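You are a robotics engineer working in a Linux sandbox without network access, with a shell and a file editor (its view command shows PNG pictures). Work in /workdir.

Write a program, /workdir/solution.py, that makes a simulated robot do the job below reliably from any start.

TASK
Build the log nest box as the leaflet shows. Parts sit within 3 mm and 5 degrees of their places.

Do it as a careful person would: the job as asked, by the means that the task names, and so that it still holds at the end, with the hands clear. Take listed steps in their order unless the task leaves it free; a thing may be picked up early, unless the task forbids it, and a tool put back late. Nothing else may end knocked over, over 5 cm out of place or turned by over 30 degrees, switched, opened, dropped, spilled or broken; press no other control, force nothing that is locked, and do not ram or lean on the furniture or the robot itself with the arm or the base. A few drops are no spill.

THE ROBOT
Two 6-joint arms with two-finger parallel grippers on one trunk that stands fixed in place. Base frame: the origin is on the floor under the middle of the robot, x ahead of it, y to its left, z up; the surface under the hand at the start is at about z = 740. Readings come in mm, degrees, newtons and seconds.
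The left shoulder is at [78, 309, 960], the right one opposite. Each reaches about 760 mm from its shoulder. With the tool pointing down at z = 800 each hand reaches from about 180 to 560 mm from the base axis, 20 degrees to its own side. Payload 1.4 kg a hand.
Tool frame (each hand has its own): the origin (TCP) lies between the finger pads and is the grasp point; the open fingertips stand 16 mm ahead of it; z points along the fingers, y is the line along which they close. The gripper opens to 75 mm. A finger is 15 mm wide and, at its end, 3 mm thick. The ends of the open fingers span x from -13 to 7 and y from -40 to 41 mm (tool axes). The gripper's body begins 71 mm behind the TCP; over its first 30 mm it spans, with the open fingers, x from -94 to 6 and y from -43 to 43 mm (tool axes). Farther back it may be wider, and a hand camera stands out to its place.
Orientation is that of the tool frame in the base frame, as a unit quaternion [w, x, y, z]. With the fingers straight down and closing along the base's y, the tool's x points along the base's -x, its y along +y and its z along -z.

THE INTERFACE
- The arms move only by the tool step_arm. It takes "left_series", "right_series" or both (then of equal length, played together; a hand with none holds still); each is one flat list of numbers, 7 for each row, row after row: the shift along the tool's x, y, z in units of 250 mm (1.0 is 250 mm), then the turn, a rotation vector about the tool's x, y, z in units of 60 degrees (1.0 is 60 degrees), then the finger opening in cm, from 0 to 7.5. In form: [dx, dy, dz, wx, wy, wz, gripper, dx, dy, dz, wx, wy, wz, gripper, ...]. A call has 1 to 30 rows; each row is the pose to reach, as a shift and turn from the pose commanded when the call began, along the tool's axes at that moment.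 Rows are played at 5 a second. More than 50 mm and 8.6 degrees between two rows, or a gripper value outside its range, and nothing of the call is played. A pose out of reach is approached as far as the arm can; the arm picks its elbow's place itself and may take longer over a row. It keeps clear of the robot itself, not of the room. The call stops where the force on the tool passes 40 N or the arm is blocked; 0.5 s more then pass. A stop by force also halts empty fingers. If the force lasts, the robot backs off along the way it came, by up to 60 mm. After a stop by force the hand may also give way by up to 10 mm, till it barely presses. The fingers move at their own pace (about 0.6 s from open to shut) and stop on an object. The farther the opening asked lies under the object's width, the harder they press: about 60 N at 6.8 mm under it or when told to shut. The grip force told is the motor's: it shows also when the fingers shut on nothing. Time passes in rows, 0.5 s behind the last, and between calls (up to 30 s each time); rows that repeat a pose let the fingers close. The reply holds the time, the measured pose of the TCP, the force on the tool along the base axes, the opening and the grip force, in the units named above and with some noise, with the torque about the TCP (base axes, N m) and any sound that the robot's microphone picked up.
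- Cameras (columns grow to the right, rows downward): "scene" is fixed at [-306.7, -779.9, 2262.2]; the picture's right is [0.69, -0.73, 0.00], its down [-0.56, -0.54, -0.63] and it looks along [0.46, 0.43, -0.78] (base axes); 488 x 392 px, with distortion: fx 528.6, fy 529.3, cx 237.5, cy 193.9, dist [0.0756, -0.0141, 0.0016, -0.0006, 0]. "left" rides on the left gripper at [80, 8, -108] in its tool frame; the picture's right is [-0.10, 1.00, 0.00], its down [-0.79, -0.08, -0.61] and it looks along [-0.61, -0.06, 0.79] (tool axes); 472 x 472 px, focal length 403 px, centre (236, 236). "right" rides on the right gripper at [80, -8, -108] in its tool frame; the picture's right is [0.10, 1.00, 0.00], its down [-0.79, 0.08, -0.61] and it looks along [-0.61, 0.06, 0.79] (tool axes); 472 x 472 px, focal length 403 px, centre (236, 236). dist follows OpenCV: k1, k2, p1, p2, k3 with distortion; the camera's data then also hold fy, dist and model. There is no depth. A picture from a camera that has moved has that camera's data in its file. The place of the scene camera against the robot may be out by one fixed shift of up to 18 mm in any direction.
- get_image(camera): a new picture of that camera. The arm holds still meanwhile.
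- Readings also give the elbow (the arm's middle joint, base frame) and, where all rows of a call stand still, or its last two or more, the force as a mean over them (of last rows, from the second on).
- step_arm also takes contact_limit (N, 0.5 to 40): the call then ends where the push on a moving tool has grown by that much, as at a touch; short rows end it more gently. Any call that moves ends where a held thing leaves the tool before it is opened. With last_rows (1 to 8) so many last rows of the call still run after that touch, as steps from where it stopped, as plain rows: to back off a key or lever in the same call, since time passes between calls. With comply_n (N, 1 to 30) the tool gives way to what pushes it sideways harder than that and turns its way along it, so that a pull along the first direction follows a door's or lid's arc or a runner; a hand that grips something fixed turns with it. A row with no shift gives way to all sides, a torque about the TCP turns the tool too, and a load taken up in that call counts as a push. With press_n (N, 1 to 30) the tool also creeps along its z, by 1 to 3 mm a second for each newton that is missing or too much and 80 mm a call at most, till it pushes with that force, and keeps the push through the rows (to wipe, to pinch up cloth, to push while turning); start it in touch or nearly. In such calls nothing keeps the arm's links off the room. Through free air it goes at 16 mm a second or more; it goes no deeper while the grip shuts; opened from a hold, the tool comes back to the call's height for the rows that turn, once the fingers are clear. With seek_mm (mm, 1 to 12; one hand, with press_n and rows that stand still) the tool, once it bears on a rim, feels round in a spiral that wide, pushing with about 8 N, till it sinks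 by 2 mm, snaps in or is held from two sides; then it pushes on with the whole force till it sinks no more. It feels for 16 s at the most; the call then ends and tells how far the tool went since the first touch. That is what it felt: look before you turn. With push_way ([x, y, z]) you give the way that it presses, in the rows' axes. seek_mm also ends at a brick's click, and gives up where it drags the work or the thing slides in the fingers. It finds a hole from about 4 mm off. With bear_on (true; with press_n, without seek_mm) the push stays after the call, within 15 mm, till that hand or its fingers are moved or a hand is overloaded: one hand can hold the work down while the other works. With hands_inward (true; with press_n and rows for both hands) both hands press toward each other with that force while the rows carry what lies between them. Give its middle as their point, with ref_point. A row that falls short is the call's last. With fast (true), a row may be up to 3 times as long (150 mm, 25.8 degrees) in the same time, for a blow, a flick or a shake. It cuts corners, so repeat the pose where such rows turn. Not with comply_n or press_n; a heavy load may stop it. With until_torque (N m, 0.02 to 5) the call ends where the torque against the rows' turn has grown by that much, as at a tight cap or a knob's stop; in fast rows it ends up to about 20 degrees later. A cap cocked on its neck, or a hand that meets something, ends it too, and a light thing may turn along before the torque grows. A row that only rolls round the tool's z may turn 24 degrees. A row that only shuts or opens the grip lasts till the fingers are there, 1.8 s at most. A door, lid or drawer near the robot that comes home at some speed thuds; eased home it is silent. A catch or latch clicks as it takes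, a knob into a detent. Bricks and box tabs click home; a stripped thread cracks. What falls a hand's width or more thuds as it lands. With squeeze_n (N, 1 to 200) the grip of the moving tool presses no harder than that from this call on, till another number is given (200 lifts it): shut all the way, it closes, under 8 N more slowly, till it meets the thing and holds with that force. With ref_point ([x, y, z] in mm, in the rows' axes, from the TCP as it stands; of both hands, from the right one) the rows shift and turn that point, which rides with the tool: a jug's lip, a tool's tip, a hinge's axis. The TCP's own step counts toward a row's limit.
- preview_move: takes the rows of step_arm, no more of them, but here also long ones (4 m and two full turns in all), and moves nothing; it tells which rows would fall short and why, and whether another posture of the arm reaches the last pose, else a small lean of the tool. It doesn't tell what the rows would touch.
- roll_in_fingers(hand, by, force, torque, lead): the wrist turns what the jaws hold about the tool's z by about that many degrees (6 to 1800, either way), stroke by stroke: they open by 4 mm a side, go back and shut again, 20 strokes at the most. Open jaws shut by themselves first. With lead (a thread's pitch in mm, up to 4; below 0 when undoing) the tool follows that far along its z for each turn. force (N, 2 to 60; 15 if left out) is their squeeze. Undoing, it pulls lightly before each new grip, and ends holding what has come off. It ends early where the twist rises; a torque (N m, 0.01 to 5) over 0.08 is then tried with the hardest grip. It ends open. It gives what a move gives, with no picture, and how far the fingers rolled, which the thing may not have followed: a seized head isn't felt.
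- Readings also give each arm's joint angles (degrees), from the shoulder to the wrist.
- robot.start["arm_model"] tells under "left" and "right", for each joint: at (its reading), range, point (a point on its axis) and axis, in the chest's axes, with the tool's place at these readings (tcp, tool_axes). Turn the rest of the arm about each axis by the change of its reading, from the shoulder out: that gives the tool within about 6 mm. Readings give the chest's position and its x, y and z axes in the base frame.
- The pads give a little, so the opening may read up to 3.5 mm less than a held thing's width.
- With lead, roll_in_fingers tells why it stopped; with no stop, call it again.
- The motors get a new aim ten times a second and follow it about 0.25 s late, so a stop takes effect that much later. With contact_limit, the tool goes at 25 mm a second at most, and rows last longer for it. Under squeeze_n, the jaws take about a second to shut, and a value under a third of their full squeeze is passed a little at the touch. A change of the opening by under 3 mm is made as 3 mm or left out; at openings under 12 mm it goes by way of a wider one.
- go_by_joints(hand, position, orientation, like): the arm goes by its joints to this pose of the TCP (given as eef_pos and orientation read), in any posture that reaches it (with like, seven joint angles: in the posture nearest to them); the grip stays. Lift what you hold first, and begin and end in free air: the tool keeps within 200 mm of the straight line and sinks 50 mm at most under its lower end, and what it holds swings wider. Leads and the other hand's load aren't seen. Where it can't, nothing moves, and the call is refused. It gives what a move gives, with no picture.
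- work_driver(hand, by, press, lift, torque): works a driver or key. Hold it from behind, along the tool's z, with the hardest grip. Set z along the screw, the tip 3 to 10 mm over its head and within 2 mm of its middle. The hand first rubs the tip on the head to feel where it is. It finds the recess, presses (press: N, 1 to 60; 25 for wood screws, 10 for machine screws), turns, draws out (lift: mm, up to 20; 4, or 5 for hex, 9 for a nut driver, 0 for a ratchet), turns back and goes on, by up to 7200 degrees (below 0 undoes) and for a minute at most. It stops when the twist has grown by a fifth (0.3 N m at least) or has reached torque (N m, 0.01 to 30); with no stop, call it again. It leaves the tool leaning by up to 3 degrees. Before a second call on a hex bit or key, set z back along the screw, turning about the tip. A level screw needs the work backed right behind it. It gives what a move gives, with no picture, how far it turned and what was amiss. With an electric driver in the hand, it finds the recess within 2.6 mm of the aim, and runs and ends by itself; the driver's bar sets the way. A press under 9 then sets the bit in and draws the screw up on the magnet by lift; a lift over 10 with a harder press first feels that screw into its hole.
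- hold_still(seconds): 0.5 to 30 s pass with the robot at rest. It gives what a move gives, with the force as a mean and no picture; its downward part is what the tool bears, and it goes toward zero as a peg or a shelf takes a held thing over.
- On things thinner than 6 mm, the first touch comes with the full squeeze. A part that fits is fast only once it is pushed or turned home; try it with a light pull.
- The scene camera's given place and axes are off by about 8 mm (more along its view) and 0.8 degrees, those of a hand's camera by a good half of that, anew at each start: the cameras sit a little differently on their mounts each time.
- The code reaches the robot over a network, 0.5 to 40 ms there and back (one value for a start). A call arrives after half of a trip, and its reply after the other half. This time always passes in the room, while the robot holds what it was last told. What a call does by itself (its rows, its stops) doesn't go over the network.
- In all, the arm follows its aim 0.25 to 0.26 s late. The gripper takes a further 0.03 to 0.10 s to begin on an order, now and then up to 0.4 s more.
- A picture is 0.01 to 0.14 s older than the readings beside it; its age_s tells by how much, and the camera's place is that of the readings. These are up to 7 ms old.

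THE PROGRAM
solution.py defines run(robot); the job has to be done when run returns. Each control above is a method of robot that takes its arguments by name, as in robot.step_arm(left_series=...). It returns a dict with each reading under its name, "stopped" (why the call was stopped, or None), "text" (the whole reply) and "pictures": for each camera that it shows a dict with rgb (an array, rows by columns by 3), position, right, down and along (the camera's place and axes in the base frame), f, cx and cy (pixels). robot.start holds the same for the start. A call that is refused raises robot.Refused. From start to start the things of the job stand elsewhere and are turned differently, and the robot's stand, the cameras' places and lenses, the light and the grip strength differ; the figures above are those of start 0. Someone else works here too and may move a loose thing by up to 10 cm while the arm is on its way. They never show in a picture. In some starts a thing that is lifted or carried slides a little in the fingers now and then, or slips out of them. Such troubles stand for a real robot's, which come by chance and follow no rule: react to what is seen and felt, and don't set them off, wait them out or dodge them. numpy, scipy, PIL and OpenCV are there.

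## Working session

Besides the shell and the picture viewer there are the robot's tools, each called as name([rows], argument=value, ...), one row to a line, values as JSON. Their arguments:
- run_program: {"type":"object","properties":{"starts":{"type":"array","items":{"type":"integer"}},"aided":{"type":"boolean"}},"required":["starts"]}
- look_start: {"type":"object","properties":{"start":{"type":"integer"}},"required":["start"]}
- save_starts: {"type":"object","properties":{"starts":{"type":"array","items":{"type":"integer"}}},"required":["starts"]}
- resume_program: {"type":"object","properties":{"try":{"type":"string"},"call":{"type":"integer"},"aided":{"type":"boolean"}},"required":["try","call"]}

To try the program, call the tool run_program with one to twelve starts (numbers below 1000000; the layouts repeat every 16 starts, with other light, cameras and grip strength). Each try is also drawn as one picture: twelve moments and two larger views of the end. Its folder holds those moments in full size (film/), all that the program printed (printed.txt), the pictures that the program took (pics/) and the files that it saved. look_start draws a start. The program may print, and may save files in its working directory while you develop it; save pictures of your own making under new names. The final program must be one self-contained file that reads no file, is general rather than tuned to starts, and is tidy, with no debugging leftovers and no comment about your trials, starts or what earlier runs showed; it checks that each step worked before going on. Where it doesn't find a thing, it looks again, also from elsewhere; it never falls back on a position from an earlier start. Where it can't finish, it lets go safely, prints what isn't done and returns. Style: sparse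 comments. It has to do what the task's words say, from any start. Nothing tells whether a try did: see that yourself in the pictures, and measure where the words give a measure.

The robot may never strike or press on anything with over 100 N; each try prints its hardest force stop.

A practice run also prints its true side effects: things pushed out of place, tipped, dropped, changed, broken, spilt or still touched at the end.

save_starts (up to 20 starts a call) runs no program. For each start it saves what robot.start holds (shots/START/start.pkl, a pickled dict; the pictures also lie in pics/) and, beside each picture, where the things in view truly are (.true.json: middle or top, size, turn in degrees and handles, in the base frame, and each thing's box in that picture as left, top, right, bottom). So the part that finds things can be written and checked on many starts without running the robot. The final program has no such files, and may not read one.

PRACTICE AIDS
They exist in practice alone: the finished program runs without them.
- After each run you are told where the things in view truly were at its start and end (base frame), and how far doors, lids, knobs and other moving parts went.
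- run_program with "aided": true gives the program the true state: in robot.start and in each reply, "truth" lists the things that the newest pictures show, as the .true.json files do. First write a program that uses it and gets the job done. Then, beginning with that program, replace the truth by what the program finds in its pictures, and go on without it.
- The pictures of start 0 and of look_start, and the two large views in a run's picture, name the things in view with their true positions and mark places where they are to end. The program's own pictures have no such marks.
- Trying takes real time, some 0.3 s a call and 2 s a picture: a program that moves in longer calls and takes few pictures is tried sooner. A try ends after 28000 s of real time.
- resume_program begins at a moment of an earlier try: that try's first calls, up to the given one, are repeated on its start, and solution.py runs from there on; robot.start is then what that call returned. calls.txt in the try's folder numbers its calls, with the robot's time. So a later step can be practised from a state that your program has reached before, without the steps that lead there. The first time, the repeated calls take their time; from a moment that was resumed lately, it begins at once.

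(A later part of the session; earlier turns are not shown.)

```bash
        if RESUME:
            REC.n=int(RESUME[-8:-4]);b,st=_U(open(RESUME,'rb')).load();RNG.bit_generator.state=st;DEV(b) if DEV else b.carry_on()
        else: _run(REC)
    except Exception:
        note(_tb.format_exc());print(_tb.format_exc()[-500:])
    note('END t=%.0f cpu=%.0f'%(_t.time()-_T0,_t.process_time()))
E
cat > mk.py <<'E'
import sys,glob,re,shutil,os,time
src=''.join(open(f).read() for f in sorted(glob.glob('/workdir/src/[a-x]_*.py')))
if sys.argv[1:2]==['final']:
    src=''.join(l for l in src.splitlines(True) if not l.rstrip().endswith('#D'))
    src=re.sub(r'\n\n\n(?= )','\n\n',src)
else:
    src="import os;os.environ['OPENBLAS_NUM_THREADS']='1'\n"+src+open('/workdir/dev/wrap.py').read()+'RESUME=%r\nDEV=None\n'%(os.path.abspath(sys.argv[1]) if len(sys.argv)>1 and sys.argv[1]!='-' else None)
    for f in sys.argv[2:]: src+=open(f).read()
open('/workdir/solution.py','w').write(src);compile(src,'solution.py','exec')
os.makedirs('/workdir/old',exist_ok=True);shutil.copy('/workdir/solution.py','/workdir/old/%s.py'%time.strftime('%d_%H%M%S'))
E
python3 mk.py; time python3 -c "exec(open('solution.py').read()); print(len(hand_points(30)), len(GRASPS['long'].cost))"
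```

```text
408 546
real	0m0.691s
user	0m0.535s
sys	0m0.073s
```

```bash
cd /workdir && wc -l src/*.py dev/*.py mk.py && cat src/a_geom.py
```

```text
   227 src/a_geom.py
   305 src/b_view.py
   362 src/c_world.py
   153 src/d_hand.py
   203 src/e_plan.py
   499 src/f_task.py
    18 dev/a1.py
    11 dev/a2.py
    76 dev/base.py
    23 dev/c1.py
    30 dev/e2.py
    37 dev/e3.py
    41 dev/e4.py
    34 dev/e5.py
    47 dev/kin.py
    18 dev/lay.py
    20 dev/lib.py
    17 dev/mont.py
    18 dev/reach.py
    31 dev/s1.py
    15 dev/s2.py
    11 dev/t1.py
    13 dev/t2.py
    23 dev/t3.py
    71 dev/t4.py
    18 dev/t5.py
    33 dev/t6.py
    35 dev/t7.py
    34 dev/t7b.py
    15 dev/t8.py
    37 dev/t9.py
   139 dev/vis0.py
    49 dev/wrap.py
    11 dev/zoom.py
    10 mk.py
  2684 total
"""Builds the log nest box with two arms, guided by the hand cameras.

Lengths are in mm and angles in degrees. Poses are 4 x 4 matrices.
"""
import itertools

import cv2
import numpy as np
from scipy.spatial import ConvexHull
from scipy.spatial.transform import Rotation

cv2.setNumThreads(1)
RNG = np.random.default_rng(0)
RAD = np.pi / 180
TABLE = 740.0
SIDE = {"left": 1, "right": -1}


# ---------------------------------------------------------------- poses

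def pose(rotation=None, position=(0, 0, 0)):
    m = np.eye(4)
    m[:3, 3] = position
    if rotation is not None:
        m[:3, :3] = rotation
    return m


def shift(x=0.0, y=0.0, z=0.0):
    return pose(None, (x, y, z))


def turn(axis, angle):
    i, j = {"x": (1, 2), "y": (2, 0), "z": (0, 1)}[axis]
    m = np.eye(4)
    m[i, i] = m[j, j] = np.cos(angle * RAD)
    m[j, i] = np.sin(angle * RAD)
    m[i, j] = -m[j, i]
    return m


def inv(m):
    return pose(m[:3, :3].T, -m[:3, :3].T @ m[:3, 3])


def apply(m, points):
    return points @ m[:3, :3].T + m[:3, 3]


def from_twist(t):
    return pose(cv2.Rodrigues(np.asarray(t[3:], float) * RAD)[0], t[:3])


def to_twist(m):
    return np.r_[m[:3, 3], Rotation.from_matrix(m[:3, :3]).as_rotvec() / RAD]


def adjoint(m):
    """Carries a twist in the frame m over to the frame that m is given in."""
    r = m[:3, :3]
    return np.block([[r, np.cross(m[:3, 3], r.T).T * RAD], [np.zeros((3, 3)), r]])


def on_table(x, y, yaw):
    return shift(x, y, TABLE) @ turn("z", yaw)


def heading(m):
    return np.arctan2(m[1, 0], m[0, 0]) / RAD


def wrap(angle, period=360):
    return (angle + period / 2) % period - period / 2


def norm(v):
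    return np.linalg.norm(v, axis=-1)


# ---------------------------------------------------------------- arm kinematics

DOWN = np.diag([-1.0, 1, -1, 1])
FOREARM, FOREARM_BEND = np.hypot(245, 60), np.arctan2(60, 245) / RAD
JOINT_MIN = np.array([-100, -40, 24, -84, 15, -113.0])
JOINT_MAX = np.array([100, 112, 160, 85, 165, 113.0])


def axis_of(side):
    return np.array([60.0, 300 * side, 960])


def chain(side, q):
    """Frames of the six joints and of the tool."""
    j1 = pose(None, axis_of(side)) @ turn("z", -q[0] * side)
    j2 = j1 @ shift(20) @ turn("y", q[1])
    j3 = j2 @ shift(z=264) @ turn("y", q[2] - 90)
    j4 = j3 @ shift(245, 0, 60) @ turn("y", q[3] - 90)
    j5 = j4 @ shift(z=-74) @ turn("x", (q[4] - 90) * side)
    j6 = j5 @ turn("z", q[5] * side)
    return j1, j2, j3, j4, j5, j6, j6 @ DOWN @ shift(44, 0, 166.3)


def forward(side, q):
    return chain(side, q)[6]


def jacobian(side, q):
    """Twist of the tool, in its own axes, per degree of each joint."""
    *joints, tool = chain(side, q)
    axes = np.array([j[:3, k] * s for j, k, s in zip(joints, (2, 1, 1, 1, 0, 2), (-side, 1, 1, 1, side, side))])
    levers = tool[:3, 3] - np.array([j[:3, 3] for j in joints])
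    return np.hstack([np.cross(axes, levers) * RAD @ tool[:3, :3], axes @ tool[:3, :3]]).T


def inverse(side, tool):
    """Joint angles for one tool pose or a stack of them; NaN where out of reach."""
    w = tool[..., :3, 3] - 44 * tool[..., :3, 0] - 166.3 * tool[..., :3, 2] - axis_of(side)
    swing = np.arctan2(w[..., 1], w[..., 0])
    c, s, r = np.cos(swing)[..., None], np.sin(swing)[..., None], tool[..., :3, :3] * [-1, 1, -1]
    out, across = c * r[..., 0, :] + s * r[..., 1, :], c * r[..., 1, :] - s * r[..., 0, :]
    pitch = np.arctan2(out[..., 2], r[..., 2, 2])
    x, z = np.hypot(w[..., 0], w[..., 1]) - 20 + 74 * np.sin(pitch), w[..., 2] + 74 * np.cos(pitch)
    cosine = (x * x + z * z - 264 ** 2 - FOREARM ** 2) / (2 * 264 * FOREARM)
    bend = np.where(np.abs(cosine) < 1, np.arccos(np.clip(cosine, -1, 1)), np.nan)
    q2 = (np.arctan2(x, z) - np.arctan2(FOREARM * np.sin(bend), 264 + FOREARM * cosine)) / RAD
    q3 = bend / RAD + FOREARM_BEND
    return np.stack([-swing * side / RAD, q2, q3, 180 + pitch / RAD - q2 - q3,
                     90 - np.arcsin(np.clip(across[..., 2], -1, 1)) * side / RAD,
                     np.arctan2(across[..., 0], across[..., 1]) * side / RAD], -1)


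def joint_room(q):
    """Degrees left to the nearest joint limit; negative where out of reach."""
    return np.nan_to_num(np.minimum(q - JOINT_MIN, JOINT_MAX - q).min(-1), nan=-99)


# ---------------------------------------------------------------- shapes of the parts

BLUE, WOOD, BROWN, RED, GREEN, OTHER = range(6)
LONG_NOTCH, SHORT_NOTCH, NOTCH_WIDTH = 62.5, 52.5, 20.5


def planes_of(hull):
    return hull.equations[np.unique(hull.equations.round(4) + 0.0, axis=0, return_index=True)[1]]


class Shape:
    """A part as coloured convex pieces: x along it, z up from its underside."""

    def __init__(self, pieces):
        self.pieces, edges = [], []
        for colour, corners in pieces:
            hull = ConvexHull(corners)
            self.pieces.append((colour, corners, planes_of(hull)))
            normal = hull.equations[:, :3]
            for f, neighbours in enumerate(hull.neighbors):
                for k, g in enumerate(neighbours):
                    if g > f and normal[f] @ normal[g] < 0.97:
                        edges.append([*corners[np.delete(hull.simplices[f], k)], normal[f], normal[g]])
        self.edges = np.array(edges)
        hull = ConvexHull(np.vstack([corners for _, corners in pieces]))
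        self.corners, self.hull = hull.points[hull.vertices], planes_of(hull)
        self.size = np.ptp(self.corners, axis=0)
        self.centre = np.array([0, 0, self.size[2] / 2])
        length = norm(self.edges[:, 1] - self.edges[:, 0])
        picks = self.edges[RNG.choice(len(length), 150, p=length / length.sum())]
        along = RNG.random((150, 1))
        skin, outward = picks[:, 0] * along + picks[:, 1] * (1 - along), picks[:, 2] + picks[:, 3]
        outward /= norm(outward)[:, None]
        self.skin = np.vstack([self.corners, skin])
        self.inner = (skin - 3 * outward)[:70]
        depth = [(self.inner @ planes[:, :3].T + planes[:, 3]).max(1) for _, _, planes in self.pieces]
        self.inner_colour = np.array([colour for colour, _ in pieces])[np.argmin(depth, 0)]
        outer = skin + 5 * outward
        self.outer = np.maximum(outer[self.distance(outer) > 2.5][:50], [-999, -999, 0])

    def distance(self, points):
        return (points @ self.hull[:, :3].T + self.hull[:, 3]).max(-1)


def box(xs, ys, zs):
    return np.array(list(itertools.product(xs, ys, zs)), float)


def bar(xs, width, height, chamfer):
    rim = [(width / 2, chamfer), (width / 2 - chamfer, 0), (width / 2, height - chamfer), (width / 2 - chamfer, height)]
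    return np.array([(x, s * y, z) for x in xs for s in (-1, 1) for y, z in rim])


def both_ends(*pieces):
    return [piece * [s, 1, 1] for piece in pieces for s in (-1, 1)]


def log_pieces(length, notch):
    a, b = notch - NOTCH_WIDTH / 2, notch + NOTCH_WIDTH / 2
    return [bar((-a, a), 18, 28, 4.1)] + both_ends(bar((b, length / 2), 18, 28, 4.1), box((a, b), (-9, 9), (7, 21)))


def make_shapes():
    a, b = SHORT_NOTCH - NOTCH_WIDTH / 2, SHORT_NOTCH + NOTCH_WIDTH / 2
    shoulder = np.array([(x, y, z) for x, z in ((8.4, 7), (75, 7), (75, 17.5), (8.4, 64.1)) for y in (-9, 9)], float)
    gable = [box((-a, a), (-9, 9), (0, 7)), box((-8.4, 8.4), (-9, 9), (7, 51.4))]
    gable += both_ends(shoulder, box((b, 75), (-9, 9), (0, 7)))
    ridge = [bar((-52, 52), 15, 17, 4)] + both_ends(bar((73, 87.5), 15, 17, 4), box((52, 73), (-7.5, 7.5), (0, 17)))
    sills = [np.maximum(p - [0, 0, 14], [-999, -999, 0]) + [0, s * LONG_NOTCH, 16]
             for p in log_pieces(150, SHORT_NOTCH) for s in (-1, 1)]
    slope = np.array([(x, y, z) for y, z in ((0, 57.4), (82, 0), (82, 8.5), (0, 65.9)) for x in (-100, 100)], float)
    return {
        "long": Shape([(WOOD, p) for p in log_pieces(175, LONG_NOTCH)]),
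        "short": Shape([(WOOD, p) for p in log_pieces(150, SHORT_NOTCH)]),
        "gable": Shape([(WOOD, p) for p in gable]),
        "ridge": Shape([(RED, p) for p in ridge]),
        "floor": Shape([(BROWN, box((-85, 85), (-95, 95), (0, 16)))] + [(WOOD, p) for p in sills]),
        "roof": Shape([(RED, box((-100, 100), (-7, 7), (59.4, 85))), (GREEN, slope), (GREEN, slope * [1, -1, 1])]),
    }


SHAPES = make_shapes()
KIT = {"floor": 1, "long": 8, "short": 6, "gable": 2, "ridge": 1, "roof": 1}


def resting(kind, fallen):
    """Pose of a part that stands, or lies on its side, at the origin of the table."""
    size = SHAPES[kind].size
    return shift(0, size[2] / 2, size[1] / 2) @ turn("x", 90) if fallen else np.eye(4)
```

```bash
cd /workdir && cat src/b_view.py
```

```text
# ---------------------------------------------------------------- pictures

# Outline of a finger as the hand camera sees it: tool x, y outward from its pad, tool z.
FINGER = np.array([[-56.33, 2.57, -42.78], [-7.82, -0.19, 12.49], [6.19, 0.38, 16.25], [6.33, 2.81, 14.73],
                   [6.55, 7.45, -12.39], [6.76, 24.93, -54.9], [6.92, 24.74, -63.97]])
# How well a pixel's colour (columns) agrees with an expected colour (rows).
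AGREEMENT = np.array([[1, 0, 0, 0, 0, 0.5], [0, 1, 0.6, 0.1, 0, 0.4], [0, 0.3, 1, 0.5, 0, 0.4],
                      [0, 0, 0.5, 1, 0, 0.3], [0, 0, 0, 0, 1, 0.4]], np.float32)
CHROMA = np.array([[-0.28, 0.23], [0.1, -0.25], [0.2, -0.1], [0.55, 0], [-0.38, -0.06]])


def chroma_of(rgb):
    level = np.log(np.maximum(rgb, 0) + 4)
    return level[..., [0, 2]] - level[..., 1:2]


class Camera:
    """A hand camera: where it sits on the tool, and its colour cast."""

    def __init__(self, side):
        along, right = np.array([-0.6085, -0.059 * side, 0.7914]), np.array([-0.0965 * side, 0.9953, 0])
        along /= norm(along)
        right -= along * (along @ right)
        right /= norm(right)
        self.side = side
        self.drawing = pose(np.array([right, np.cross(along, right), along]).T, (80, 7.7 * side, -107.7))
        self.mount = self.drawing
        self.cast_sum, self.cast_weight = np.zeros(2), 1e-3

    def colours(self, rgb):
        chroma = chroma_of(cv2.GaussianBlur(rgb, (0, 0), 0.8))
        offsets = chroma[::4, ::4].reshape(-1, 2) - CHROMA[BLUE]
        near = offsets[norm(offsets - self.cast_sum / self.cast_weight) < 0.14]
        if len(near) > 1500:
            self.cast_sum = self.cast_sum + np.median(near, 0) * len(near)
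            self.cast_weight += len(near)
        u, v = np.moveaxis(chroma - self.cast_sum / self.cast_weight, 2, 0)
        hue, strength = np.arctan2(-v, u) / RAD, np.hypot(u, v)
        colour = np.full(u.shape, OTHER, np.uint8)
        colour[(v - u > 0.33) & (v > 0.08)] = BLUE
        colour[(hue > 45) & (hue < 115) & (strength > 0.08)] = WOOD
        colour[(hue > 0) & (hue <= 45) & (strength > 0.1)] = BROWN
        colour[(hue > -30) & (hue <= 16) & (strength > 0.32)] = RED
        colour[(u < -0.17) & (v < 0.07)] = GREEN
        return colour

    def finger_edges(self, view, opening, mount):
        lines = []
        for s in (-1, 1):
            outline = (FINGER + [0, opening / 2, 0]) * [1, s, 1]
            lines += zip(outline, outline[1:], (22, 4, 1, 8, 16, 2))
        lines.append((*np.array([[10.22, self.side * (opening / 2 + y), -66.35] for y in (-30, 2)]), 12))
        uv, normal = [], []
        for a, b, n in lines:
            uv.append(view.pixels(apply(inv(mount), a + (b - a) * (np.arange(n)[:, None] + 0.5) / n)))
            d = np.diff(view.pixels(apply(inv(mount), np.array([a, b]))), axis=0)[0]
            normal += [np.array([d[1], -d[0]]) / norm(d)] * n
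        return np.vstack(uv), np.array(normal)

    def calibrate(self, shots):
        """Find the true mount from the fingers' edges in some (view, opening) pairs."""
        spread, x = np.array([2.2, 2.2, 4.5, 0.46, 0.46, 0.46]), np.zeros(6)
        for stage, reach in enumerate((40, 40, 20, 6, 4, 3, 2)):
            rates, strengths = [], []
            for view, opening in shots:
                def edges(at):
                    return self.finger_edges(view, opening, self.drawing @ from_twist(at * spread))
                uv, normal = edges(x)
                rates.append(np.array([((edges(x + 0.1 * e)[0] - uv) * normal).sum(1) * 10 for e in np.eye(6)]).T)
                level = np.log(view.profiles(uv, normal, reach + 1).clip(0) + 25)
                strengths.append(norm(level[:, 4:] - level[:, :-4]) * view.contains(uv)[:, None])
            rate, strength = np.vstack(rates), np.vstack(strengths)
            if stage < 3:
                strength, step = cv2.GaussianBlur(np.minimum(strength, 0.35), (17, 1), 4), np.zeros(6)
                for width in (1, 0.4, 0.15):
                    tries = np.vstack([step, step + RNG.normal(size=(3000, 6)) * width])
                    where = np.clip((tries @ rate.T + reach) * 2 + 0.5, 0, 4 * reach).astype(int)
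                    score = strength[np.arange(len(rate)), where].sum(1) - 0.05 * ((tries + x) ** 2).sum(1)
                    step = tries[score.argmax()]
            else:
                miss, height = peaks(strength, strength[:, 1:-1].argmax(1) + 1)
                weight = np.clip(height / 0.3, 0, 1) * (height > 0.1) / (1 + (4 * miss / reach) ** 2) / (reach / 2) ** 2
                step = np.linalg.solve(rate.T @ (rate * weight[:, None]) + np.eye(6), rate.T @ (weight * miss) - x)
            x = x + step
        self.mount = self.drawing @ from_twist(x * spread)

    def hidden(self, view, opening):
        """The pixels that the gripper covers."""
        outline = np.vstack([1.5 * FINGER[0] - 0.5 * FINGER[1], FINGER, [7, 25, -75]]) + [0, opening / 2, 0]
        rack = np.array([[10.2, opening / 2 + y, z] for y, z in ((-39, -66.3), (25, -66.3), (25, -90), (-39, -90))])
        body = np.array([[0, y, z] for y, z in ((-60, -68), (60, -68), (60, -100), (-60, -100))])
        mask = np.zeros(view.rgb.shape[:2], np.uint8)
        for corners in (outline, outline * [1, -1, 1], rack * [1, self.side, 1], body):
            cv2.fillPoly(mask, [view.pixels(apply(inv(self.mount), corners)).round().astype(np.int32)], 1)
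        return grow(mask, 4)


def grow(mask, radius):
    return cv2.dilate(mask.astype(np.uint8), np.ones((2 * radius + 1,) * 2, np.uint8)) > 0


def peaks(strength, index):
    """Offset from the middle, in pixels, and height of one peak in each row of half-pixel steps."""
    rows = np.arange(len(index))
    a, b, c = (strength[rows, index + k] for k in (-1, 0, 1))
    fraction = np.clip(0.5 * (a - c) / (a - 2 * b + c - 1e-9), -1, 1)
    return (index + fraction - (strength.shape[1] - 1) / 2) / 2, b


class Edges:
    """Points on visible edges: their body, place on it, pixel, normal, and the colours on both sides."""

    def __init__(self, **fields):
        self.__dict__.update(fields)

    def __getitem__(self, which):
        return Edges(**{name: values[which] for name, values in vars(self).items()})

    def __len__(self):
        return len(self.body)


class View:
    """One picture. Bodies are given to it as (shape, pose in the camera's frame) pairs."""

    def __init__(self, picture, camera, opening):
        self.rgb = picture["rgb"].astype(np.float32)
        self.focal, self.middle = picture["f"], np.array([picture["cx"], picture["cy"]]) - 0.5
        self.last = np.array(self.rgb.shape[1::-1]) - 1
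        self.colour = camera.colours(self.rgb)
        self.hidden = camera.hidden(self, opening)
        self.hidden[[0, -1]] = self.hidden[:, [0, -1]] = True
        self.maps, self.eye, self.quality = {}, None, 0.0

    def pixels(self, points):
        return points[..., :2] / np.maximum(points[..., 2:], 1) * self.focal + self.middle

    def rays(self, uv):
        return np.c_[(uv - self.middle) / self.focal, np.ones(len(uv))]

    def contains(self, uv):
        return ((uv > 4) & (uv < self.last - 4)).all(-1)

    def lookup(self, image, uv):
        index = np.clip(uv + 0.5, 0, self.last).astype(int)
        return image[index[..., 1], index[..., 0]]

    def shows(self, uv):
        return self.contains(uv) & ~self.lookup(self.hidden, uv)

    def outline(self, bodies):
        mask = np.zeros(self.colour.shape, np.uint8)
        for shape, m in bodies:
            for _, corners, _ in shape.pieces:
                points = apply(m, corners)
                if points[:, 2].min() > 1:
                    cv2.fillConvexPoly(mask, cv2.convexHull(self.pixels(points).round().astype(np.int32)), 1)
        return mask > 0

    def cast(self, uv, bodies):
        """Depth, body, colour and surface normal that each pixel should show."""
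        rays, n = self.rays(uv), len(uv)
        depth, owner, colour, normal = np.full(n, 1e5), np.full(n, -1), np.full(n, BLUE), np.zeros((n, 3))

        def within(corners, among):
            box_uv, u, v = self.pixels(corners), uv[among, 0], uv[among, 1]
            (u0, v0), (u1, v1) = box_uv.min(0), box_uv.max(0)
            return among[(u >= u0) & (u <= u1) & (v >= v0) & (v <= v1)]

        for b, (shape, m) in enumerate(bodies):
            near = within(apply(m, shape.corners), np.arange(n))
            for piece_colour, corners, planes in shape.pieces if len(near) else ():
                i = within(apply(m, corners), near)
                facing = planes[:, :3] @ m[:3, :3].T
                slope = facing @ rays[i].T
                t = (facing @ m[:3, 3] - planes[:, 3])[:, None] / (slope + 1e-12)
                entries = np.where(slope < 0, t, -1e9)
                entry = entries.max(0)
                hit = (entry < np.where(slope < 0, 1e9, t).min(0)) & (entry > 0) & (entry < depth[i])
                j = i[hit]
                depth[j], owner[j], colour[j], normal[j] = entry[hit], b, piece_colour, facing[entries[:, hit].argmax(0)]
        return depth, owner, colour, normal

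    def edges(self, bodies, which, step=5.0):
        body, local, ends = [], [], []
        for b in which:
            shape, m = bodies[b]
            seen = ((inv(m)[:3, 3] - shape.edges[:, :1]) * shape.edges[:, 2:]).sum(2).max(1) > 0
            body += [b] * seen.sum()
            local.append(shape.edges[seen, :2])
            ends.append(apply(m, local[-1]))
        body, local, ends = np.array(body, int), np.vstack(local), np.vstack(ends)
        run = np.diff(self.pixels(ends), axis=1)[:, 0]
        length = np.minimum(norm(run), 500) * (ends[..., 2].min(1) > 15)
        step = max(step, length.sum() / 9000)
        count = np.where(length > 4, np.maximum(length / step, 1), 0).astype(int)
        e = np.repeat(np.arange(len(count)), count)
        t = ((np.arange(len(e)) - np.repeat(np.cumsum(count) - count, count) + 0.5) / count[e])[:, None]
        points = ends[e, 0] * (1 - t) + ends[e, 1] * t
        found = Edges(body=body[e], local=local[e, 0] * (1 - t) + local[e, 1] * t, points=points, uv=self.pixels(points),
                      normal=run[e, ::-1] * [-1, 1] / norm(run[e])[:, None],
                      lengthwise=np.abs(local[e, 0, 0] - local[e, 1, 0]) > 1)
        found = found[self.shows(found.uv)]
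        sides = np.array([-1, 1])[:, None, None] * found.normal
        depth, owner, _, facing = self.cast((found.uv + 0.3 * sides).reshape(-1, 2), bodies)
        behind, owner, facing = depth.reshape(2, -1) - found.points[:, 2], owner.reshape(2, -1), facing.reshape(2, -1, 3)
        crease = (owner[0] != owner[1]) | ((facing[0] * facing[1]).sum(1) < 0.9) | (behind.max(0) > 3)
        found = found[((np.abs(behind) < 1.5) & (owner == found.body)).any(0) & (behind > -1.5).all(0) & crease]
        sides = np.array([-1, 1])[:, None, None] * found.normal
        _, owner, colour, _ = self.cast((found.uv + 2.5 * sides).reshape(-1, 2), bodies)
        found.owner, found.colour = owner.reshape(2, -1).T, colour.reshape(2, -1).T
        found.border = found.colour[:, 0] != found.colour[:, 1]
        return found

    def motion(self, points, frame):
        """Pixel motion of points per unit of twist in a frame, both given in the camera's frame."""
        z = points[:, 2]
        rate = np.zeros((len(z), 2, 3))
        rate[:, 0, 0] = rate[:, 1, 1] = 1
        rate[:, :, 2] = -points[:, :2] / z[:, None]
        rate = rate @ frame[:3, :3] * (self.focal / z)[:, None, None]
        return np.concatenate([rate, np.cross(apply(inv(frame), points)[:, None], rate) * RAD], 2)

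    def profiles(self, uv, normal, reach):
        offsets, total = np.arange(-reach, reach + 0.01, 0.5)[None, :, None], 0
        for aside in (-1.3, 0, 1.3):
            at = ((uv + aside * normal[:, ::-1] * [1, -1])[:, None] + normal[:, None] * offsets).astype(np.float32)
            total = total + cv2.remap(self.rgb, at[..., 0], at[..., 1], cv2.INTER_CUBIC, borderMode=cv2.BORDER_REPLICATE)
        return total / 3

    def match(self, edges, uv, reach):
        """Offset along the normal of the picture's edge next to each point, and a weight for it."""
        profile = self.profiles(uv, edges.normal, reach + 2)
        strength = norm(profile[:, 5:-2] - profile[:, 2:-5])
        expected = CHROMA[edges.colour[:, 1]] - CHROMA[edges.colour[:, 0]]
        chroma = chroma_of(profile)
        change = ((chroma[:, 7:] - chroma[:, :-7]) * expected[:, None]).sum(2) / ((expected ** 2).sum(1)[:, None] + 1e-9)
        fitting = np.where(edges.border[:, None], np.clip(change / 0.3, 0, 1), 1)[:, 1:-1]
        offsets = (np.arange(fitting.shape[1]) - (fitting.shape[1] - 1) / 2) / 2
        middle = strength[:, 1:-1]
        score = (middle >= strength[:, 2:]) * (middle > strength[:, :-2]) * np.minimum(middle, 30) * fitting
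        best = (score * np.exp(-0.5 * (offsets / (0.6 * reach)) ** 2)).argmax(1)
        miss, height = peaks(strength, best + 1)
        return miss, np.clip((height - 5) / 20, 0, 1) * (score > 0)[np.arange(len(best)), best] * fitting[np.arange(len(best)), best]

    def evidence(self, blur):
        """Blurred maps: five of colour agreement, then four of edge strength by direction."""
        if not self.maps:
            level = np.log(cv2.GaussianBlur(self.rgb, (0, 0), 0.7) + 20)
            dx, dy = cv2.Sobel(level, -1, 1, 0, scale=1 / 8), cv2.Sobel(level, -1, 0, 1, scale=1 / 8)
            xx, xy, yy = (cv2.transform(a * b, np.ones((1, 3))) for a, b in ((dx, dx), (dx, dy), (dy, dy)))
            slopes = [np.minimum(np.sqrt(np.abs(s)) / 0.07, 1) for s in (xx, (xx + yy) / 2 + xy, yy, (xx + yy) / 2 - xy)]
            self.maps[0] = np.array([*AGREEMENT[:, self.colour], *slopes])
            self.maps[0][:, self.hidden] = np.float32([0.6] * 5 + [0.35] * 4)[:, None]
        if blur not in self.maps:
            self.maps[blur] = np.array([cv2.blur(m, (blur, blur)) for m in self.maps[0]])
        return self.maps[blur]

    def search(self, edges, motion, covariance, tries=400):
        """The twist, out of a Gaussian, under which the edges fit best: a random search, coarse to fine."""
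        keep = RNG.permutation(len(edges))[:330]
        edges, motion = edges[keep], motion[keep]
        values, vectors = np.linalg.eigh(covariance)
        root = vectors * np.sqrt(np.maximum(values, 0))
        motion, b = motion @ root, edges.border
        across = (motion * edges.normal[:, :, None]).sum(1)
        stiffness = across.T @ across / len(edges)
        direction = np.round(np.arctan2(edges.normal[:, 1], edges.normal[:, 0]) / RAD / 45).astype(int) % 4
        layer = np.r_[5 + direction, edges.colour[b, 0], edges.colour[b, 1]]
        uv = np.vstack([edges.uv, (edges.uv - 2.5 * edges.normal)[b], (edges.uv + 2.5 * edges.normal)[b]])
        motion = np.vstack([motion, motion[b], motion[b]]).reshape(-1, 6).T.astype(np.float32)
        best, width = np.zeros(6), 1.3 * np.sqrt(np.linalg.eigvalsh(stiffness)[-1])
        for stage in itertools.count():
            maps = self.evidence(13 if width > 9 else 5 if width > 2.5 else 0)
            weight = np.r_[np.full(len(edges), 0.3 if width > 9 else 1), np.ones(2 * b.sum())]
            spread = np.linalg.cholesky(np.linalg.inv(np.eye(6) * (1 + stage) / 1.7 + stiffness / width ** 2 * (stage > 0)))
            x = np.vstack([best, best + RNG.normal(size=(tries * (3 if width > 9 else 1), 6)) @ spread.T])
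            at = uv.astype(np.float32) + (x.astype(np.float32) @ motion).reshape(len(x), -1, 2)
            at = np.clip(at + 0.5, 0, self.last.astype(np.float32)).astype(np.int32)
            score = maps[layer, at[..., 1], at[..., 0]] @ weight / (weight.sum() + 30) - 0.003 * (x * x).sum(1)
            top = np.argsort(-score)[:6]
            top = top[norm((x[top] - x[top[0]]) @ across.T) / np.sqrt(len(edges)) < width]
            best, width = x[top].mean(0), width * 0.45
            if width < 0.5:
                return root @ best

    def refine(self, edges, motion, covariance, start):
        """Robust least squares on the edges; gives the offsets and the normal equations."""
        rate, x = (motion * edges.normal[:, :, None]).sum(1), start
        for reach in (4, 2.5, 2):
            miss, weight = self.match(edges, edges.uv + motion @ x, reach)
            miss = miss + rate @ x
            for _ in range(2):
                w = weight / (1 + ((miss - rate @ x) / (reach / 3)) ** 2) * np.where(edges.border, 0.6, 0.3)
                information, pull = rate.T @ (rate * w[:, None]), rate.T @ (w * miss)
                x = covariance @ np.linalg.solve(np.eye(len(x)) + information @ covariance, pull)
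        edges.good = (np.abs(miss - rate @ x) < 1.3) & (weight > 0.25)
        return x, information, pull

    def agreement(self, edges, moved=0):
        """Per edge point, how well the colours on its two sides agree with those expected."""
        at = (edges.uv + moved)[:, None] + 2.5 * np.array([-1, 1])[:, None] * edges.normal[:, None]
        return np.where(self.shows(at), AGREEMENT[edges.colour, self.lookup(self.colour, at)], np.nan)
```

```bash
cd /workdir && cat src/c_world.py
```

```text
# ---------------------------------------------------------------- the world model

WOBBLE = np.array([1.6, 1.6, 1.6, 0.3, 0.3, 0.3])
ARM_SPREAD = np.r_[WOBBLE, [3, 3, 3, 0.5, 0.5, 0.5], [2, 2, 2, 0.4, 0.4, 0.4],
                   np.repeat([1.3, 0.6, 0.6, 0.3, 0.3], 6), [0.05] * 6, [0.4] * 3]
BACKLASH = np.array([0.18, 0.05, 0.02, 0, 0.08, 0.03])
CELL, GRID_ORIGIN, GRID_SIZE = 10.0, np.array([50.0, -900]), (95, 180)


def error_terms(side, q, lag):
    """Twists of the tool that make up the gap between its read pose and its true one."""
    *joints, tool = chain(side, q)
    rates, base = jacobian(side, q), adjoint(inv(tool) @ pose(None, axis_of(side)))
    waves = [np.ones(6), np.sin(q * RAD), np.cos(q * RAD), np.sin(2 * q * RAD), np.cos(2 * q * RAD), lag]
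    load = [(joints[5][:3, 3] + 90 * tool[:3, 2] - j[:3, 3]) @ joints[0][:3, 0] / 300 for j in joints[1:4]]
    return np.hstack([np.eye(6), base, np.eye(6), *(rates * w for w in waves), rates[:, 1:4] * load])


def flat_spread(m, mm, degrees):
    """Covariance, in a part's own axes, of its sliding and turning on the table."""
    axes = np.kron(np.eye(2), m[:3, :3].T)
    return axes @ np.diag(np.array([mm, mm, 0.02, 0.02, 0.02, degrees]) ** 2) @ axes.T


class Part:
    """Its parent is None on the table, else the floor that it is built on or the hand that holds it."""

    def __init__(self, kind, local, fallen=False):
        self.kind, self.shape, self.local, self.fallen = kind, SHAPES[kind], local, fallen
        self.parent, self.seat, self.hole, self.tries = None, None, np.zeros(2), 0
        self.seen, self.quality = 0, 0.0

    @property
    def pose(self):
        return self.local if self.parent is None else self.parent.pose @ self.local

    @property
    def middle(self):
        return apply(self.pose, self.shape.centre)


class World:
    """A Kalman filter over the errors of both arms and the poses of all parts."""

    def __init__(self):
        self.parts, self.leads, self.upset = [], [], False
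        self.errors = {side: np.r_[np.zeros(48), -BACKLASH, 0.15, 0.05, 0.05] for side in SIDE.values()}
        self.covariance = np.diag(np.tile(ARM_SPREAD, 2) ** 2)
        self.cells = GRID_ORIGIN + CELL * (np.indices(GRID_SIZE).transpose(1, 2, 0) + 0.5)
        self.blue, self.foreign, self.searched = np.zeros((3, *GRID_SIZE))

    def arm_slots(self, side):
        return np.arange(len(ARM_SPREAD)) + len(ARM_SPREAD) * (side < 0)

    def slots(self, part):
        return 2 * len(ARM_SPREAD) + 6 * self.parts.index(part) + np.arange(6)

    def spread_of(self, part):
        return self.covariance[np.ix_(*[self.slots(part)] * 2)]

    def loosen(self, part, covariance):
        self.covariance[np.ix_(*[self.slots(part)] * 2)] += covariance

    def put(self, part, parent, local, covariance):
        if part not in self.parts:
            self.parts.append(part)
            self.covariance = np.pad(self.covariance, (0, 6))
        part.parent, part.local = parent, local
        self.covariance[self.slots(part)] = self.covariance[:, self.slots(part)] = 0
        self.loosen(part, covariance)

    def lose(self, part):
        self.searched[norm(self.cells - part.middle[:2]) < 200] = 0
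        self.covariance = np.delete(np.delete(self.covariance, self.slots(part), 0), self.slots(part), 1)
        self.parts.remove(part)
        self.upset = True

    def travelled(self, side, degrees):
        """The unexplained share of an arm's error fades as the arm moves on."""
        kept, i = np.exp(-degrees / 40), self.arm_slots(side)[:6]
        self.errors[side][:6] *= kept
        self.covariance[i] *= kept
        self.covariance[:, i] *= kept
        self.covariance[i, i] += (1 - kept ** 2) * WOBBLE ** 2

    def loose(self, kind=None):
        return [p for p in self.parts if p.parent is None and kind in (None, p.kind)]

    def missing(self):
        return [kind for kind, n in KIT.items() if sum(p.kind == kind for p in self.parts) < n]

    def observe(self, hand, view):
        """Fit a picture from a hand's camera, update what it shows and add what is new in it."""
        for part in self.loose():
            self.loosen(part, flat_spread(part.local, 0.15, 0.08))
        self.fit(hand, view)
        self.find_new(hand, view)

    def tool_spread(self, hand):
        terms = error_terms(hand.side, hand.joints, hand.lag)
        return terms @ self.covariance[np.ix_(*[self.arm_slots(hand.side)] * 2)] @ terms.T

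    def fit(self, hand, view, new=None, new_pose=None):
        """Update the filter from the edges of all parts in sight, or from those of one new part."""
        tool, mount = hand.pose, hand.camera.mount
        view.eye = tool @ mount
        parts = [p for p in self.parts if self.in_sight(view, p) or p is new]
        floor = next((p.parent for p in parts if isinstance(p.parent, Part)), None)
        parts += [floor] * (floor is not None and floor not in parts)
        local = {p: new_pose if p is new else p.local for p in parts}
        held = np.array([p.parent is hand for p in parts])

        def bodies():
            frames = {None: inv(tool @ mount), hand: inv(mount)}
            if floor:
                frames[floor] = frames[None] @ local[floor]
            return [(p.shape, frames[p.parent] @ local[p] if p.parent in frames else frames[None] @ p.pose) for p in parts]

        def visible():
            return view.edges(bodies(), [parts.index(new)] if new else range(len(parts)))

        for part in () if new else self.parts:
            part.seen = 0
        if not parts:
            return
        edges = visible()
        if not new:
            fixed = edges[~held[edges.body]]
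            if len(fixed) > 15:
                spread = self.tool_spread(hand) + np.diag((0.7 * WOBBLE) ** 2)
                tool = tool @ from_twist(view.search(fixed, -view.motion(fixed.points, inv(mount)), spread))
                edges = visible()
            placed = bodies()
            for part in parts:
                if part.parent in (None, hand) and not self.recheck(view, part, parts, placed, edges, local):
                    if part.parent is None and not any(p.parent is part for p in self.parts):
                        self.lose(part)
                        return self.fit(hand, view)
            edges = visible()
        if len(edges) < 10:
            return

        placed, size = bodies(), 6 + 6 * len(parts)
        motion, link = np.zeros((len(edges), 2, size)), np.zeros((size, len(self.covariance)))
        link[:6, self.arm_slots(hand.side)] = error_terms(hand.side, hand.joints, hand.lag)
        motion[:, :, :6] = -view.motion(edges.points, inv(mount)) * ~held[edges.body, None, None]
        for b, part in enumerate(parts):
            link[6 + 6 * b + np.arange(6), self.slots(part)] = 1
            moves = np.array([p is part or p.parent is part for p in parts])[edges.body]
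            motion[moves, :, 6 + 6 * b:12 + 6 * b] = view.motion(edges.points[moves], placed[b][1])
        start = np.r_[to_twist(inv(hand.pose) @ tool), *(to_twist(inv(p.local) @ local[p]) for p in parts)]
        edges.uv = edges.uv - motion @ start
        shared = self.covariance @ link.T
        spread = link @ shared + np.diag(np.r_[0.2 * WOBBLE, np.zeros(size - 6)] ** 2)
        x, information, pull = view.refine(edges, motion, spread, start)
        for b, part in enumerate(parts):
            mine = edges.body == b
            if mine.any():
                part.seen, part.quality = mine.sum(), edges.good[mine].mean()
        quality = edges.good[edges.border].mean() if edges.border.any() else 0
        view.quality = view.quality if new else quality
        if quality > 0.5:
            view.eye = hand.pose @ from_twist(x[:6]) @ mount
            gain = shared @ np.linalg.inv(np.eye(size) + information @ spread)
            self.correct(gain @ pull, gain @ information @ shared.T)

    def correct(self, change, certainty):
        for side in SIDE.values():
            self.errors[side] += change[self.arm_slots(side)]
        for part in self.parts:
            part.local = part.local @ from_twist(change[self.slots(part)])
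        self.covariance -= (certainty + certainty.T) / 2

    @staticmethod
    def in_sight(view, part):
        points = apply(inv(view.eye) @ part.pose, part.shape.skin[::4])
        return ((points[:, 2] > 10) & (points[:, 2] < 750) & (np.abs(view.pixels(points) - view.middle) < 265).all(1)).any()

    def recheck(self, view, part, parts, placed, edges, local):
        """Search for a part near where it is believed to be; False if it is not there."""
        b = parts.index(part)
        rides = np.array([p is part or p.parent is part for p in parts])
        mine = edges[rides[edges.body]]
        if len(mine) < 12:
            return True
        motion, spread = view.motion(mine.points, placed[b][1]), self.spread_of(part)

        def agreement(twist):
            values = view.agreement(mine, motion @ twist)
            own = np.isin(mine.owner, np.flatnonzero(rides)) & ~np.isnan(values)
            beside = ~own & mine.border[:, None] & ~np.isnan(values)
            return min((values[own].sum() + 4) / (own.sum() + 4), 0.2 + (values[beside].sum() + 8) / (beside.sum() + 8))

        twist = np.zeros(6)
        if np.sqrt(np.trace(spread[:3, :3])) > 2.5:
            twist = view.search(mine, motion, spread, 250)
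        if agreement(twist) < 0.72:
            wider = flat_spread(part.local, 9, 5) if part.parent is None else np.diag([8, 0.3, 4, 1, 6, 1.0]) ** 2
            other = view.search(mine, motion, spread + wider, 250)
            if agreement(other) > max(0.78, agreement(twist) + 0.1):
                self.loosen(part, wider)
                twist = other
            elif agreement(twist) < 0.55:
                return False
        local[part] = local[part] @ from_twist(twist)
        return True

    def bodies(self, view):
        return [(p.shape, inv(view.eye) @ p.pose) for p in self.parts if self.in_sight(view, p)]

    def find_new(self, hand, view):
        """Explain the pixels of a part's colour that no known part covers."""
        covered = grow(view.outline(self.bodies(view)), 4) | view.hidden
        blue = cv2.erode(((view.colour == BLUE) & ~view.hidden).astype(np.uint8), np.ones((7, 7), np.uint8))
        table = np.zeros_like(blue)
        if blue.any():
            cv2.fillConvexPoly(table, cv2.convexHull(cv2.findNonZero(blue)), 1)
        todo = (view.colour != BLUE) & (view.colour != OTHER) & ~covered & grow(table, 6)
        for _ in range(12):
            solid = cv2.morphologyEx(todo.astype(np.uint8), cv2.MORPH_OPEN, np.ones((5, 5), np.uint8))
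            count, labels, stats, _ = cv2.connectedComponentsWithStats(solid)
            if count < 2 or stats[1:, 4].max() < 350:
                break
            blob = labels == 1 + stats[1:, 4].argmax()
            found = self.identify(hand, view, blob, todo, covered) if (grow(blob, 8) & (blue > 0)).sum() > 30 else None
            if not found:
                todo &= ~blob
                continue
            part, seen_at, sure = found
            taken = grow(view.outline([(part.shape, inv(view.eye) @ seen_at)]), 4)
            todo &= ~(taken if (taken & blob).sum() > 150 else blob)
            if sure and all(self.overlap(part, p) < 0.15 for p in self.parts):
                self.put(part, None, part.local, flat_spread(part.local, 40, 10))
                self.fit(hand, view, part, seen_at)
                self.leads = [p for p in self.leads if part.shape.distance(apply(inv(part.pose), p.middle)) > 10]
                covered |= taken
            else:
                same = [p for p in self.leads if norm(p.middle - part.middle) < 30]
                part.tries = max([p.tries for p in same], default=0)
                self.leads = [p for p in self.leads if p not in same] + [part]
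        self.note_table(view, covered)
        for part in self.loose("gable"):
            self.note_hole(view, part)

    @staticmethod
    def overlap(a, b):
        return (b.shape.distance(apply(inv(b.pose) @ a.pose, a.shape.inner)) < -1).mean()

    def identify(self, hand, view, blob, todo, covered):
        """The part that best explains a blob, its pose as seen, and whether enough of it shows to be sure."""
        share, eye = np.bincount(view.colour[blob], minlength=6) / blob.sum(), view.eye
        kinds = (["long", "short", "gable"] * int(share[WOOD] > 0.3) + ["floor"] * int(share[BROWN] > 0.25)
                 + ["ridge"] * int(share[RED] > 0.3) + ["roof"] * int(share[GREEN] > 0.1))
        fresh = AGREEMENT[:, view.colour] * todo
        fresh[:, covered] = 0.45
        around = np.where(covered, 0.5, view.colour == BLUE)
        seeds = view.rays(np.argwhere(blob)[RNG.integers(blob.sum(), size=900), ::-1]) @ eye[:3, :3].T
        bodies, tool_spread, results = self.bodies(view), self.tool_spread(hand), []
        for kind, fallen in itertools.product(kinds, (False, True)):
            if KIT[kind] == 1 and kind not in self.missing() or fallen and (not self.upset or kind in ("floor", "roof")):
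                continue
            shape, rest = SHAPES[kind], resting(kind, fallen)
            height = TABLE + apply(rest, shape.centre)[2] * 1.3
            spots = eye[:2, 3] + seeds[:, :2] * (height - eye[2, 3]) / np.minimum(seeds[:, 2:], -0.2)
            if np.median(norm(spots - eye[:2, 3])) > 520:
                continue
            m = self.guess(view, inv(eye), shape, rest, spots, fresh, around)
            carry = adjoint(inv(m) @ hand.pose)
            score, seen_at, whole = self.judge(view, bodies, kind, m, carry @ tool_spread @ carry.T)
            ray = seen_at[:3, 3] - eye[:3, 3]
            x, y, _ = eye[:3, 3] + ray * (m[2, 3] - eye[2, 3]) / ray[2]
            flat = shift(x, y, m[2, 3]) @ turn("z", heading(seen_at)) @ pose(rest[:3, :3])
            results.append((score, Part(kind, flat, fallen), seen_at, whole))
        results.sort(key=lambda r: -r[0])
        if not results or results[0][0] <= 0:
            return None
        score, part, seen_at, whole = results[0]
        return part, seen_at, whole and all(r[0] < 0.85 * score or not r[3] for r in results[1:])

    @staticmethod
    def guess(view, back, shape, rest, spots, fresh, around):
        points, n = apply(rest, np.vstack([shape.inner, shape.outer])), len(shape.inner)
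        tries = np.c_[spots + RNG.normal(size=spots.shape) * shape.size[1] / 5, RNG.uniform(0, 180, len(spots))]
        for spread in (1, 0.6, 0.3, 0):
            c, s = np.cos(tries[:, 2:] * RAD), np.sin(tries[:, 2:] * RAD)
            world = np.stack([tries[:, :1] + c * points[:, 0] - s * points[:, 1],
                              tries[:, 1:2] + s * points[:, 0] + c * points[:, 1], TABLE + points[:, 2] + 0 * c], -1)
            at = np.clip(view.pixels(apply(back, world)) + 0.5, 0, view.last).astype(int)
            score = (fresh[shape.inner_colour, at[:, :n, 1], at[:, :n, 0]].mean(1)
                     + 0.5 * around[at[:, n:, 1], at[:, n:, 0]].mean(1))
            top = np.repeat(np.argsort(-score)[:8], 35)
            along, aside, yaw = (RNG.normal(size=(len(top), 3)) * [22, 4 + shape.size[1] / 12, 6] * spread).T
            along[::35] = aside[::35] = yaw[::35] = 0
            tries = tries[top] + np.c_[along * c[top, 0] - aside * s[top, 0], along * s[top, 0] + aside * c[top, 0], yaw]
        return on_table(*tries[0]) @ rest

    @staticmethod
    def judge(view, bodies, kind, m, doubt):
        """Fit a guessed part to the picture; gives a score, the pose, and whether both of its ends show."""
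        shape, back, guessed = SHAPES[kind], inv(view.eye), m
        spread = flat_spread(m, 6, 3) + doubt + np.diag([5, 0, 0, 0, 0, 0.0]) ** 2
        for stage in range(2):
            edges = view.edges(bodies + [(shape, back @ m)], [len(bodies)], 4)
            if edges.border.sum() < 15:
                return 0, m, False
            motion = view.motion(edges.points, back @ m)
            twist = view.search(edges, motion, spread, 150) if stage == 0 else to_twist(inv(guessed) @ m)
            edges.uv = edges.uv - stage * motion @ twist
            twist = view.refine(edges, motion, spread, twist)[0]
            m = guessed @ from_twist(twist)
        agreement = view.agreement(edges, motion @ twist)
        own = np.nanmean(np.r_[agreement[edges.owner == len(bodies)], 0])
        good, border = edges.good, edges.border
        score = (good[border].sum() - 2 * (~good[border]).sum()) + 0.5 * (good[~border].sum() - (~good[~border]).sum())
        tips = [border & ~edges.lengthwise & (s * edges.local[:, 0] > shape.size[0] / 2 - 1) for s in (-1, 1)]
        if kind in ("floor", "roof", "gable"):
            ends = good[border].sum() > 70 and min((good & (edges.lengthwise == w)).sum() for w in (True, False)) > 8
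        else:
            clear = good & (agreement > 0.5).all(1)
            ends = all(clear[tip].sum() >= max(2, 0.5 * tip.sum()) for tip in tips)
        whole = ends and own > 0.8 and good[border].mean() > 0.7 and good[border].sum() > 35
        return (max(score, 1) if own > 0.7 else 0), m, whole

    def note_table(self, view, covered):
        points = apply(inv(view.eye), np.dstack([self.cells, np.full(GRID_SIZE, TABLE)]))
        uv = view.pixels(points)
        shown = view.shows(uv) & (points[..., 2] > 30) & (points[..., 2] < 600)
        self.searched += shown
        shown &= ~view.lookup(covered, uv)
        blue = view.lookup(view.colour, uv) == BLUE
        self.blue += shown & blue
        self.foreign = np.where(shown, np.where(blue, 0, self.foreign + 1), self.foreign)

    def table_top(self):
        """The grid cells that lie on the table."""
        blue = cv2.morphologyEx((self.blue > 0).astype(np.uint8), cv2.MORPH_OPEN, np.ones((3, 3), np.uint8))
        count, labels, stats, _ = cv2.connectedComponentsWithStats(blue)
        top = np.zeros_like(blue)
        if count > 1:
            cv2.fillConvexPoly(top, cv2.convexHull(cv2.findNonZero((labels == 1 + stats[1:, 4].argmax()).astype(np.uint8))), 1)
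        return top > 0

    def cell_of(self, points):
        index = np.clip((points[..., :2] - GRID_ORIGIN) / CELL, 0, np.array(GRID_SIZE) - 1).astype(int)
        return index[..., 0], index[..., 1]

    def note_hole(self, view, gable):
        """Gather evidence of the entrance hole: edges round its rim on the face that shows."""
        m = inv(view.eye) @ gable.pose
        eye = inv(m)[:3, 3] - [0, 0, 29]
        angle = np.arange(24) * 15 * RAD
        rim = [apply(m, np.c_[r * np.cos(angle), np.full(24, 9 * np.sign(eye[1])), 29 + r * np.sin(angle)]) for r in (14, 15)]
        uv = view.pixels(rim[0])
        shown = view.shows(uv) & (np.abs(view.cast(uv, self.bodies(view))[0] - rim[0][:, 2]) < 3)
        facing = abs(eye[1]) / norm(eye)
        if shown.sum() >= 16 and facing > 0.25:
            normal = view.pixels(rim[1]) - uv
            level = np.log(view.profiles(uv, normal / norm(normal)[:, None], 3).clip(0) + 20)[shown]
            weight = facing * 300 / norm(eye)
            gable.hole += weight * np.array([np.median(norm(level[:, 4:] - level[:, :-4]).max(1)), 1])
```

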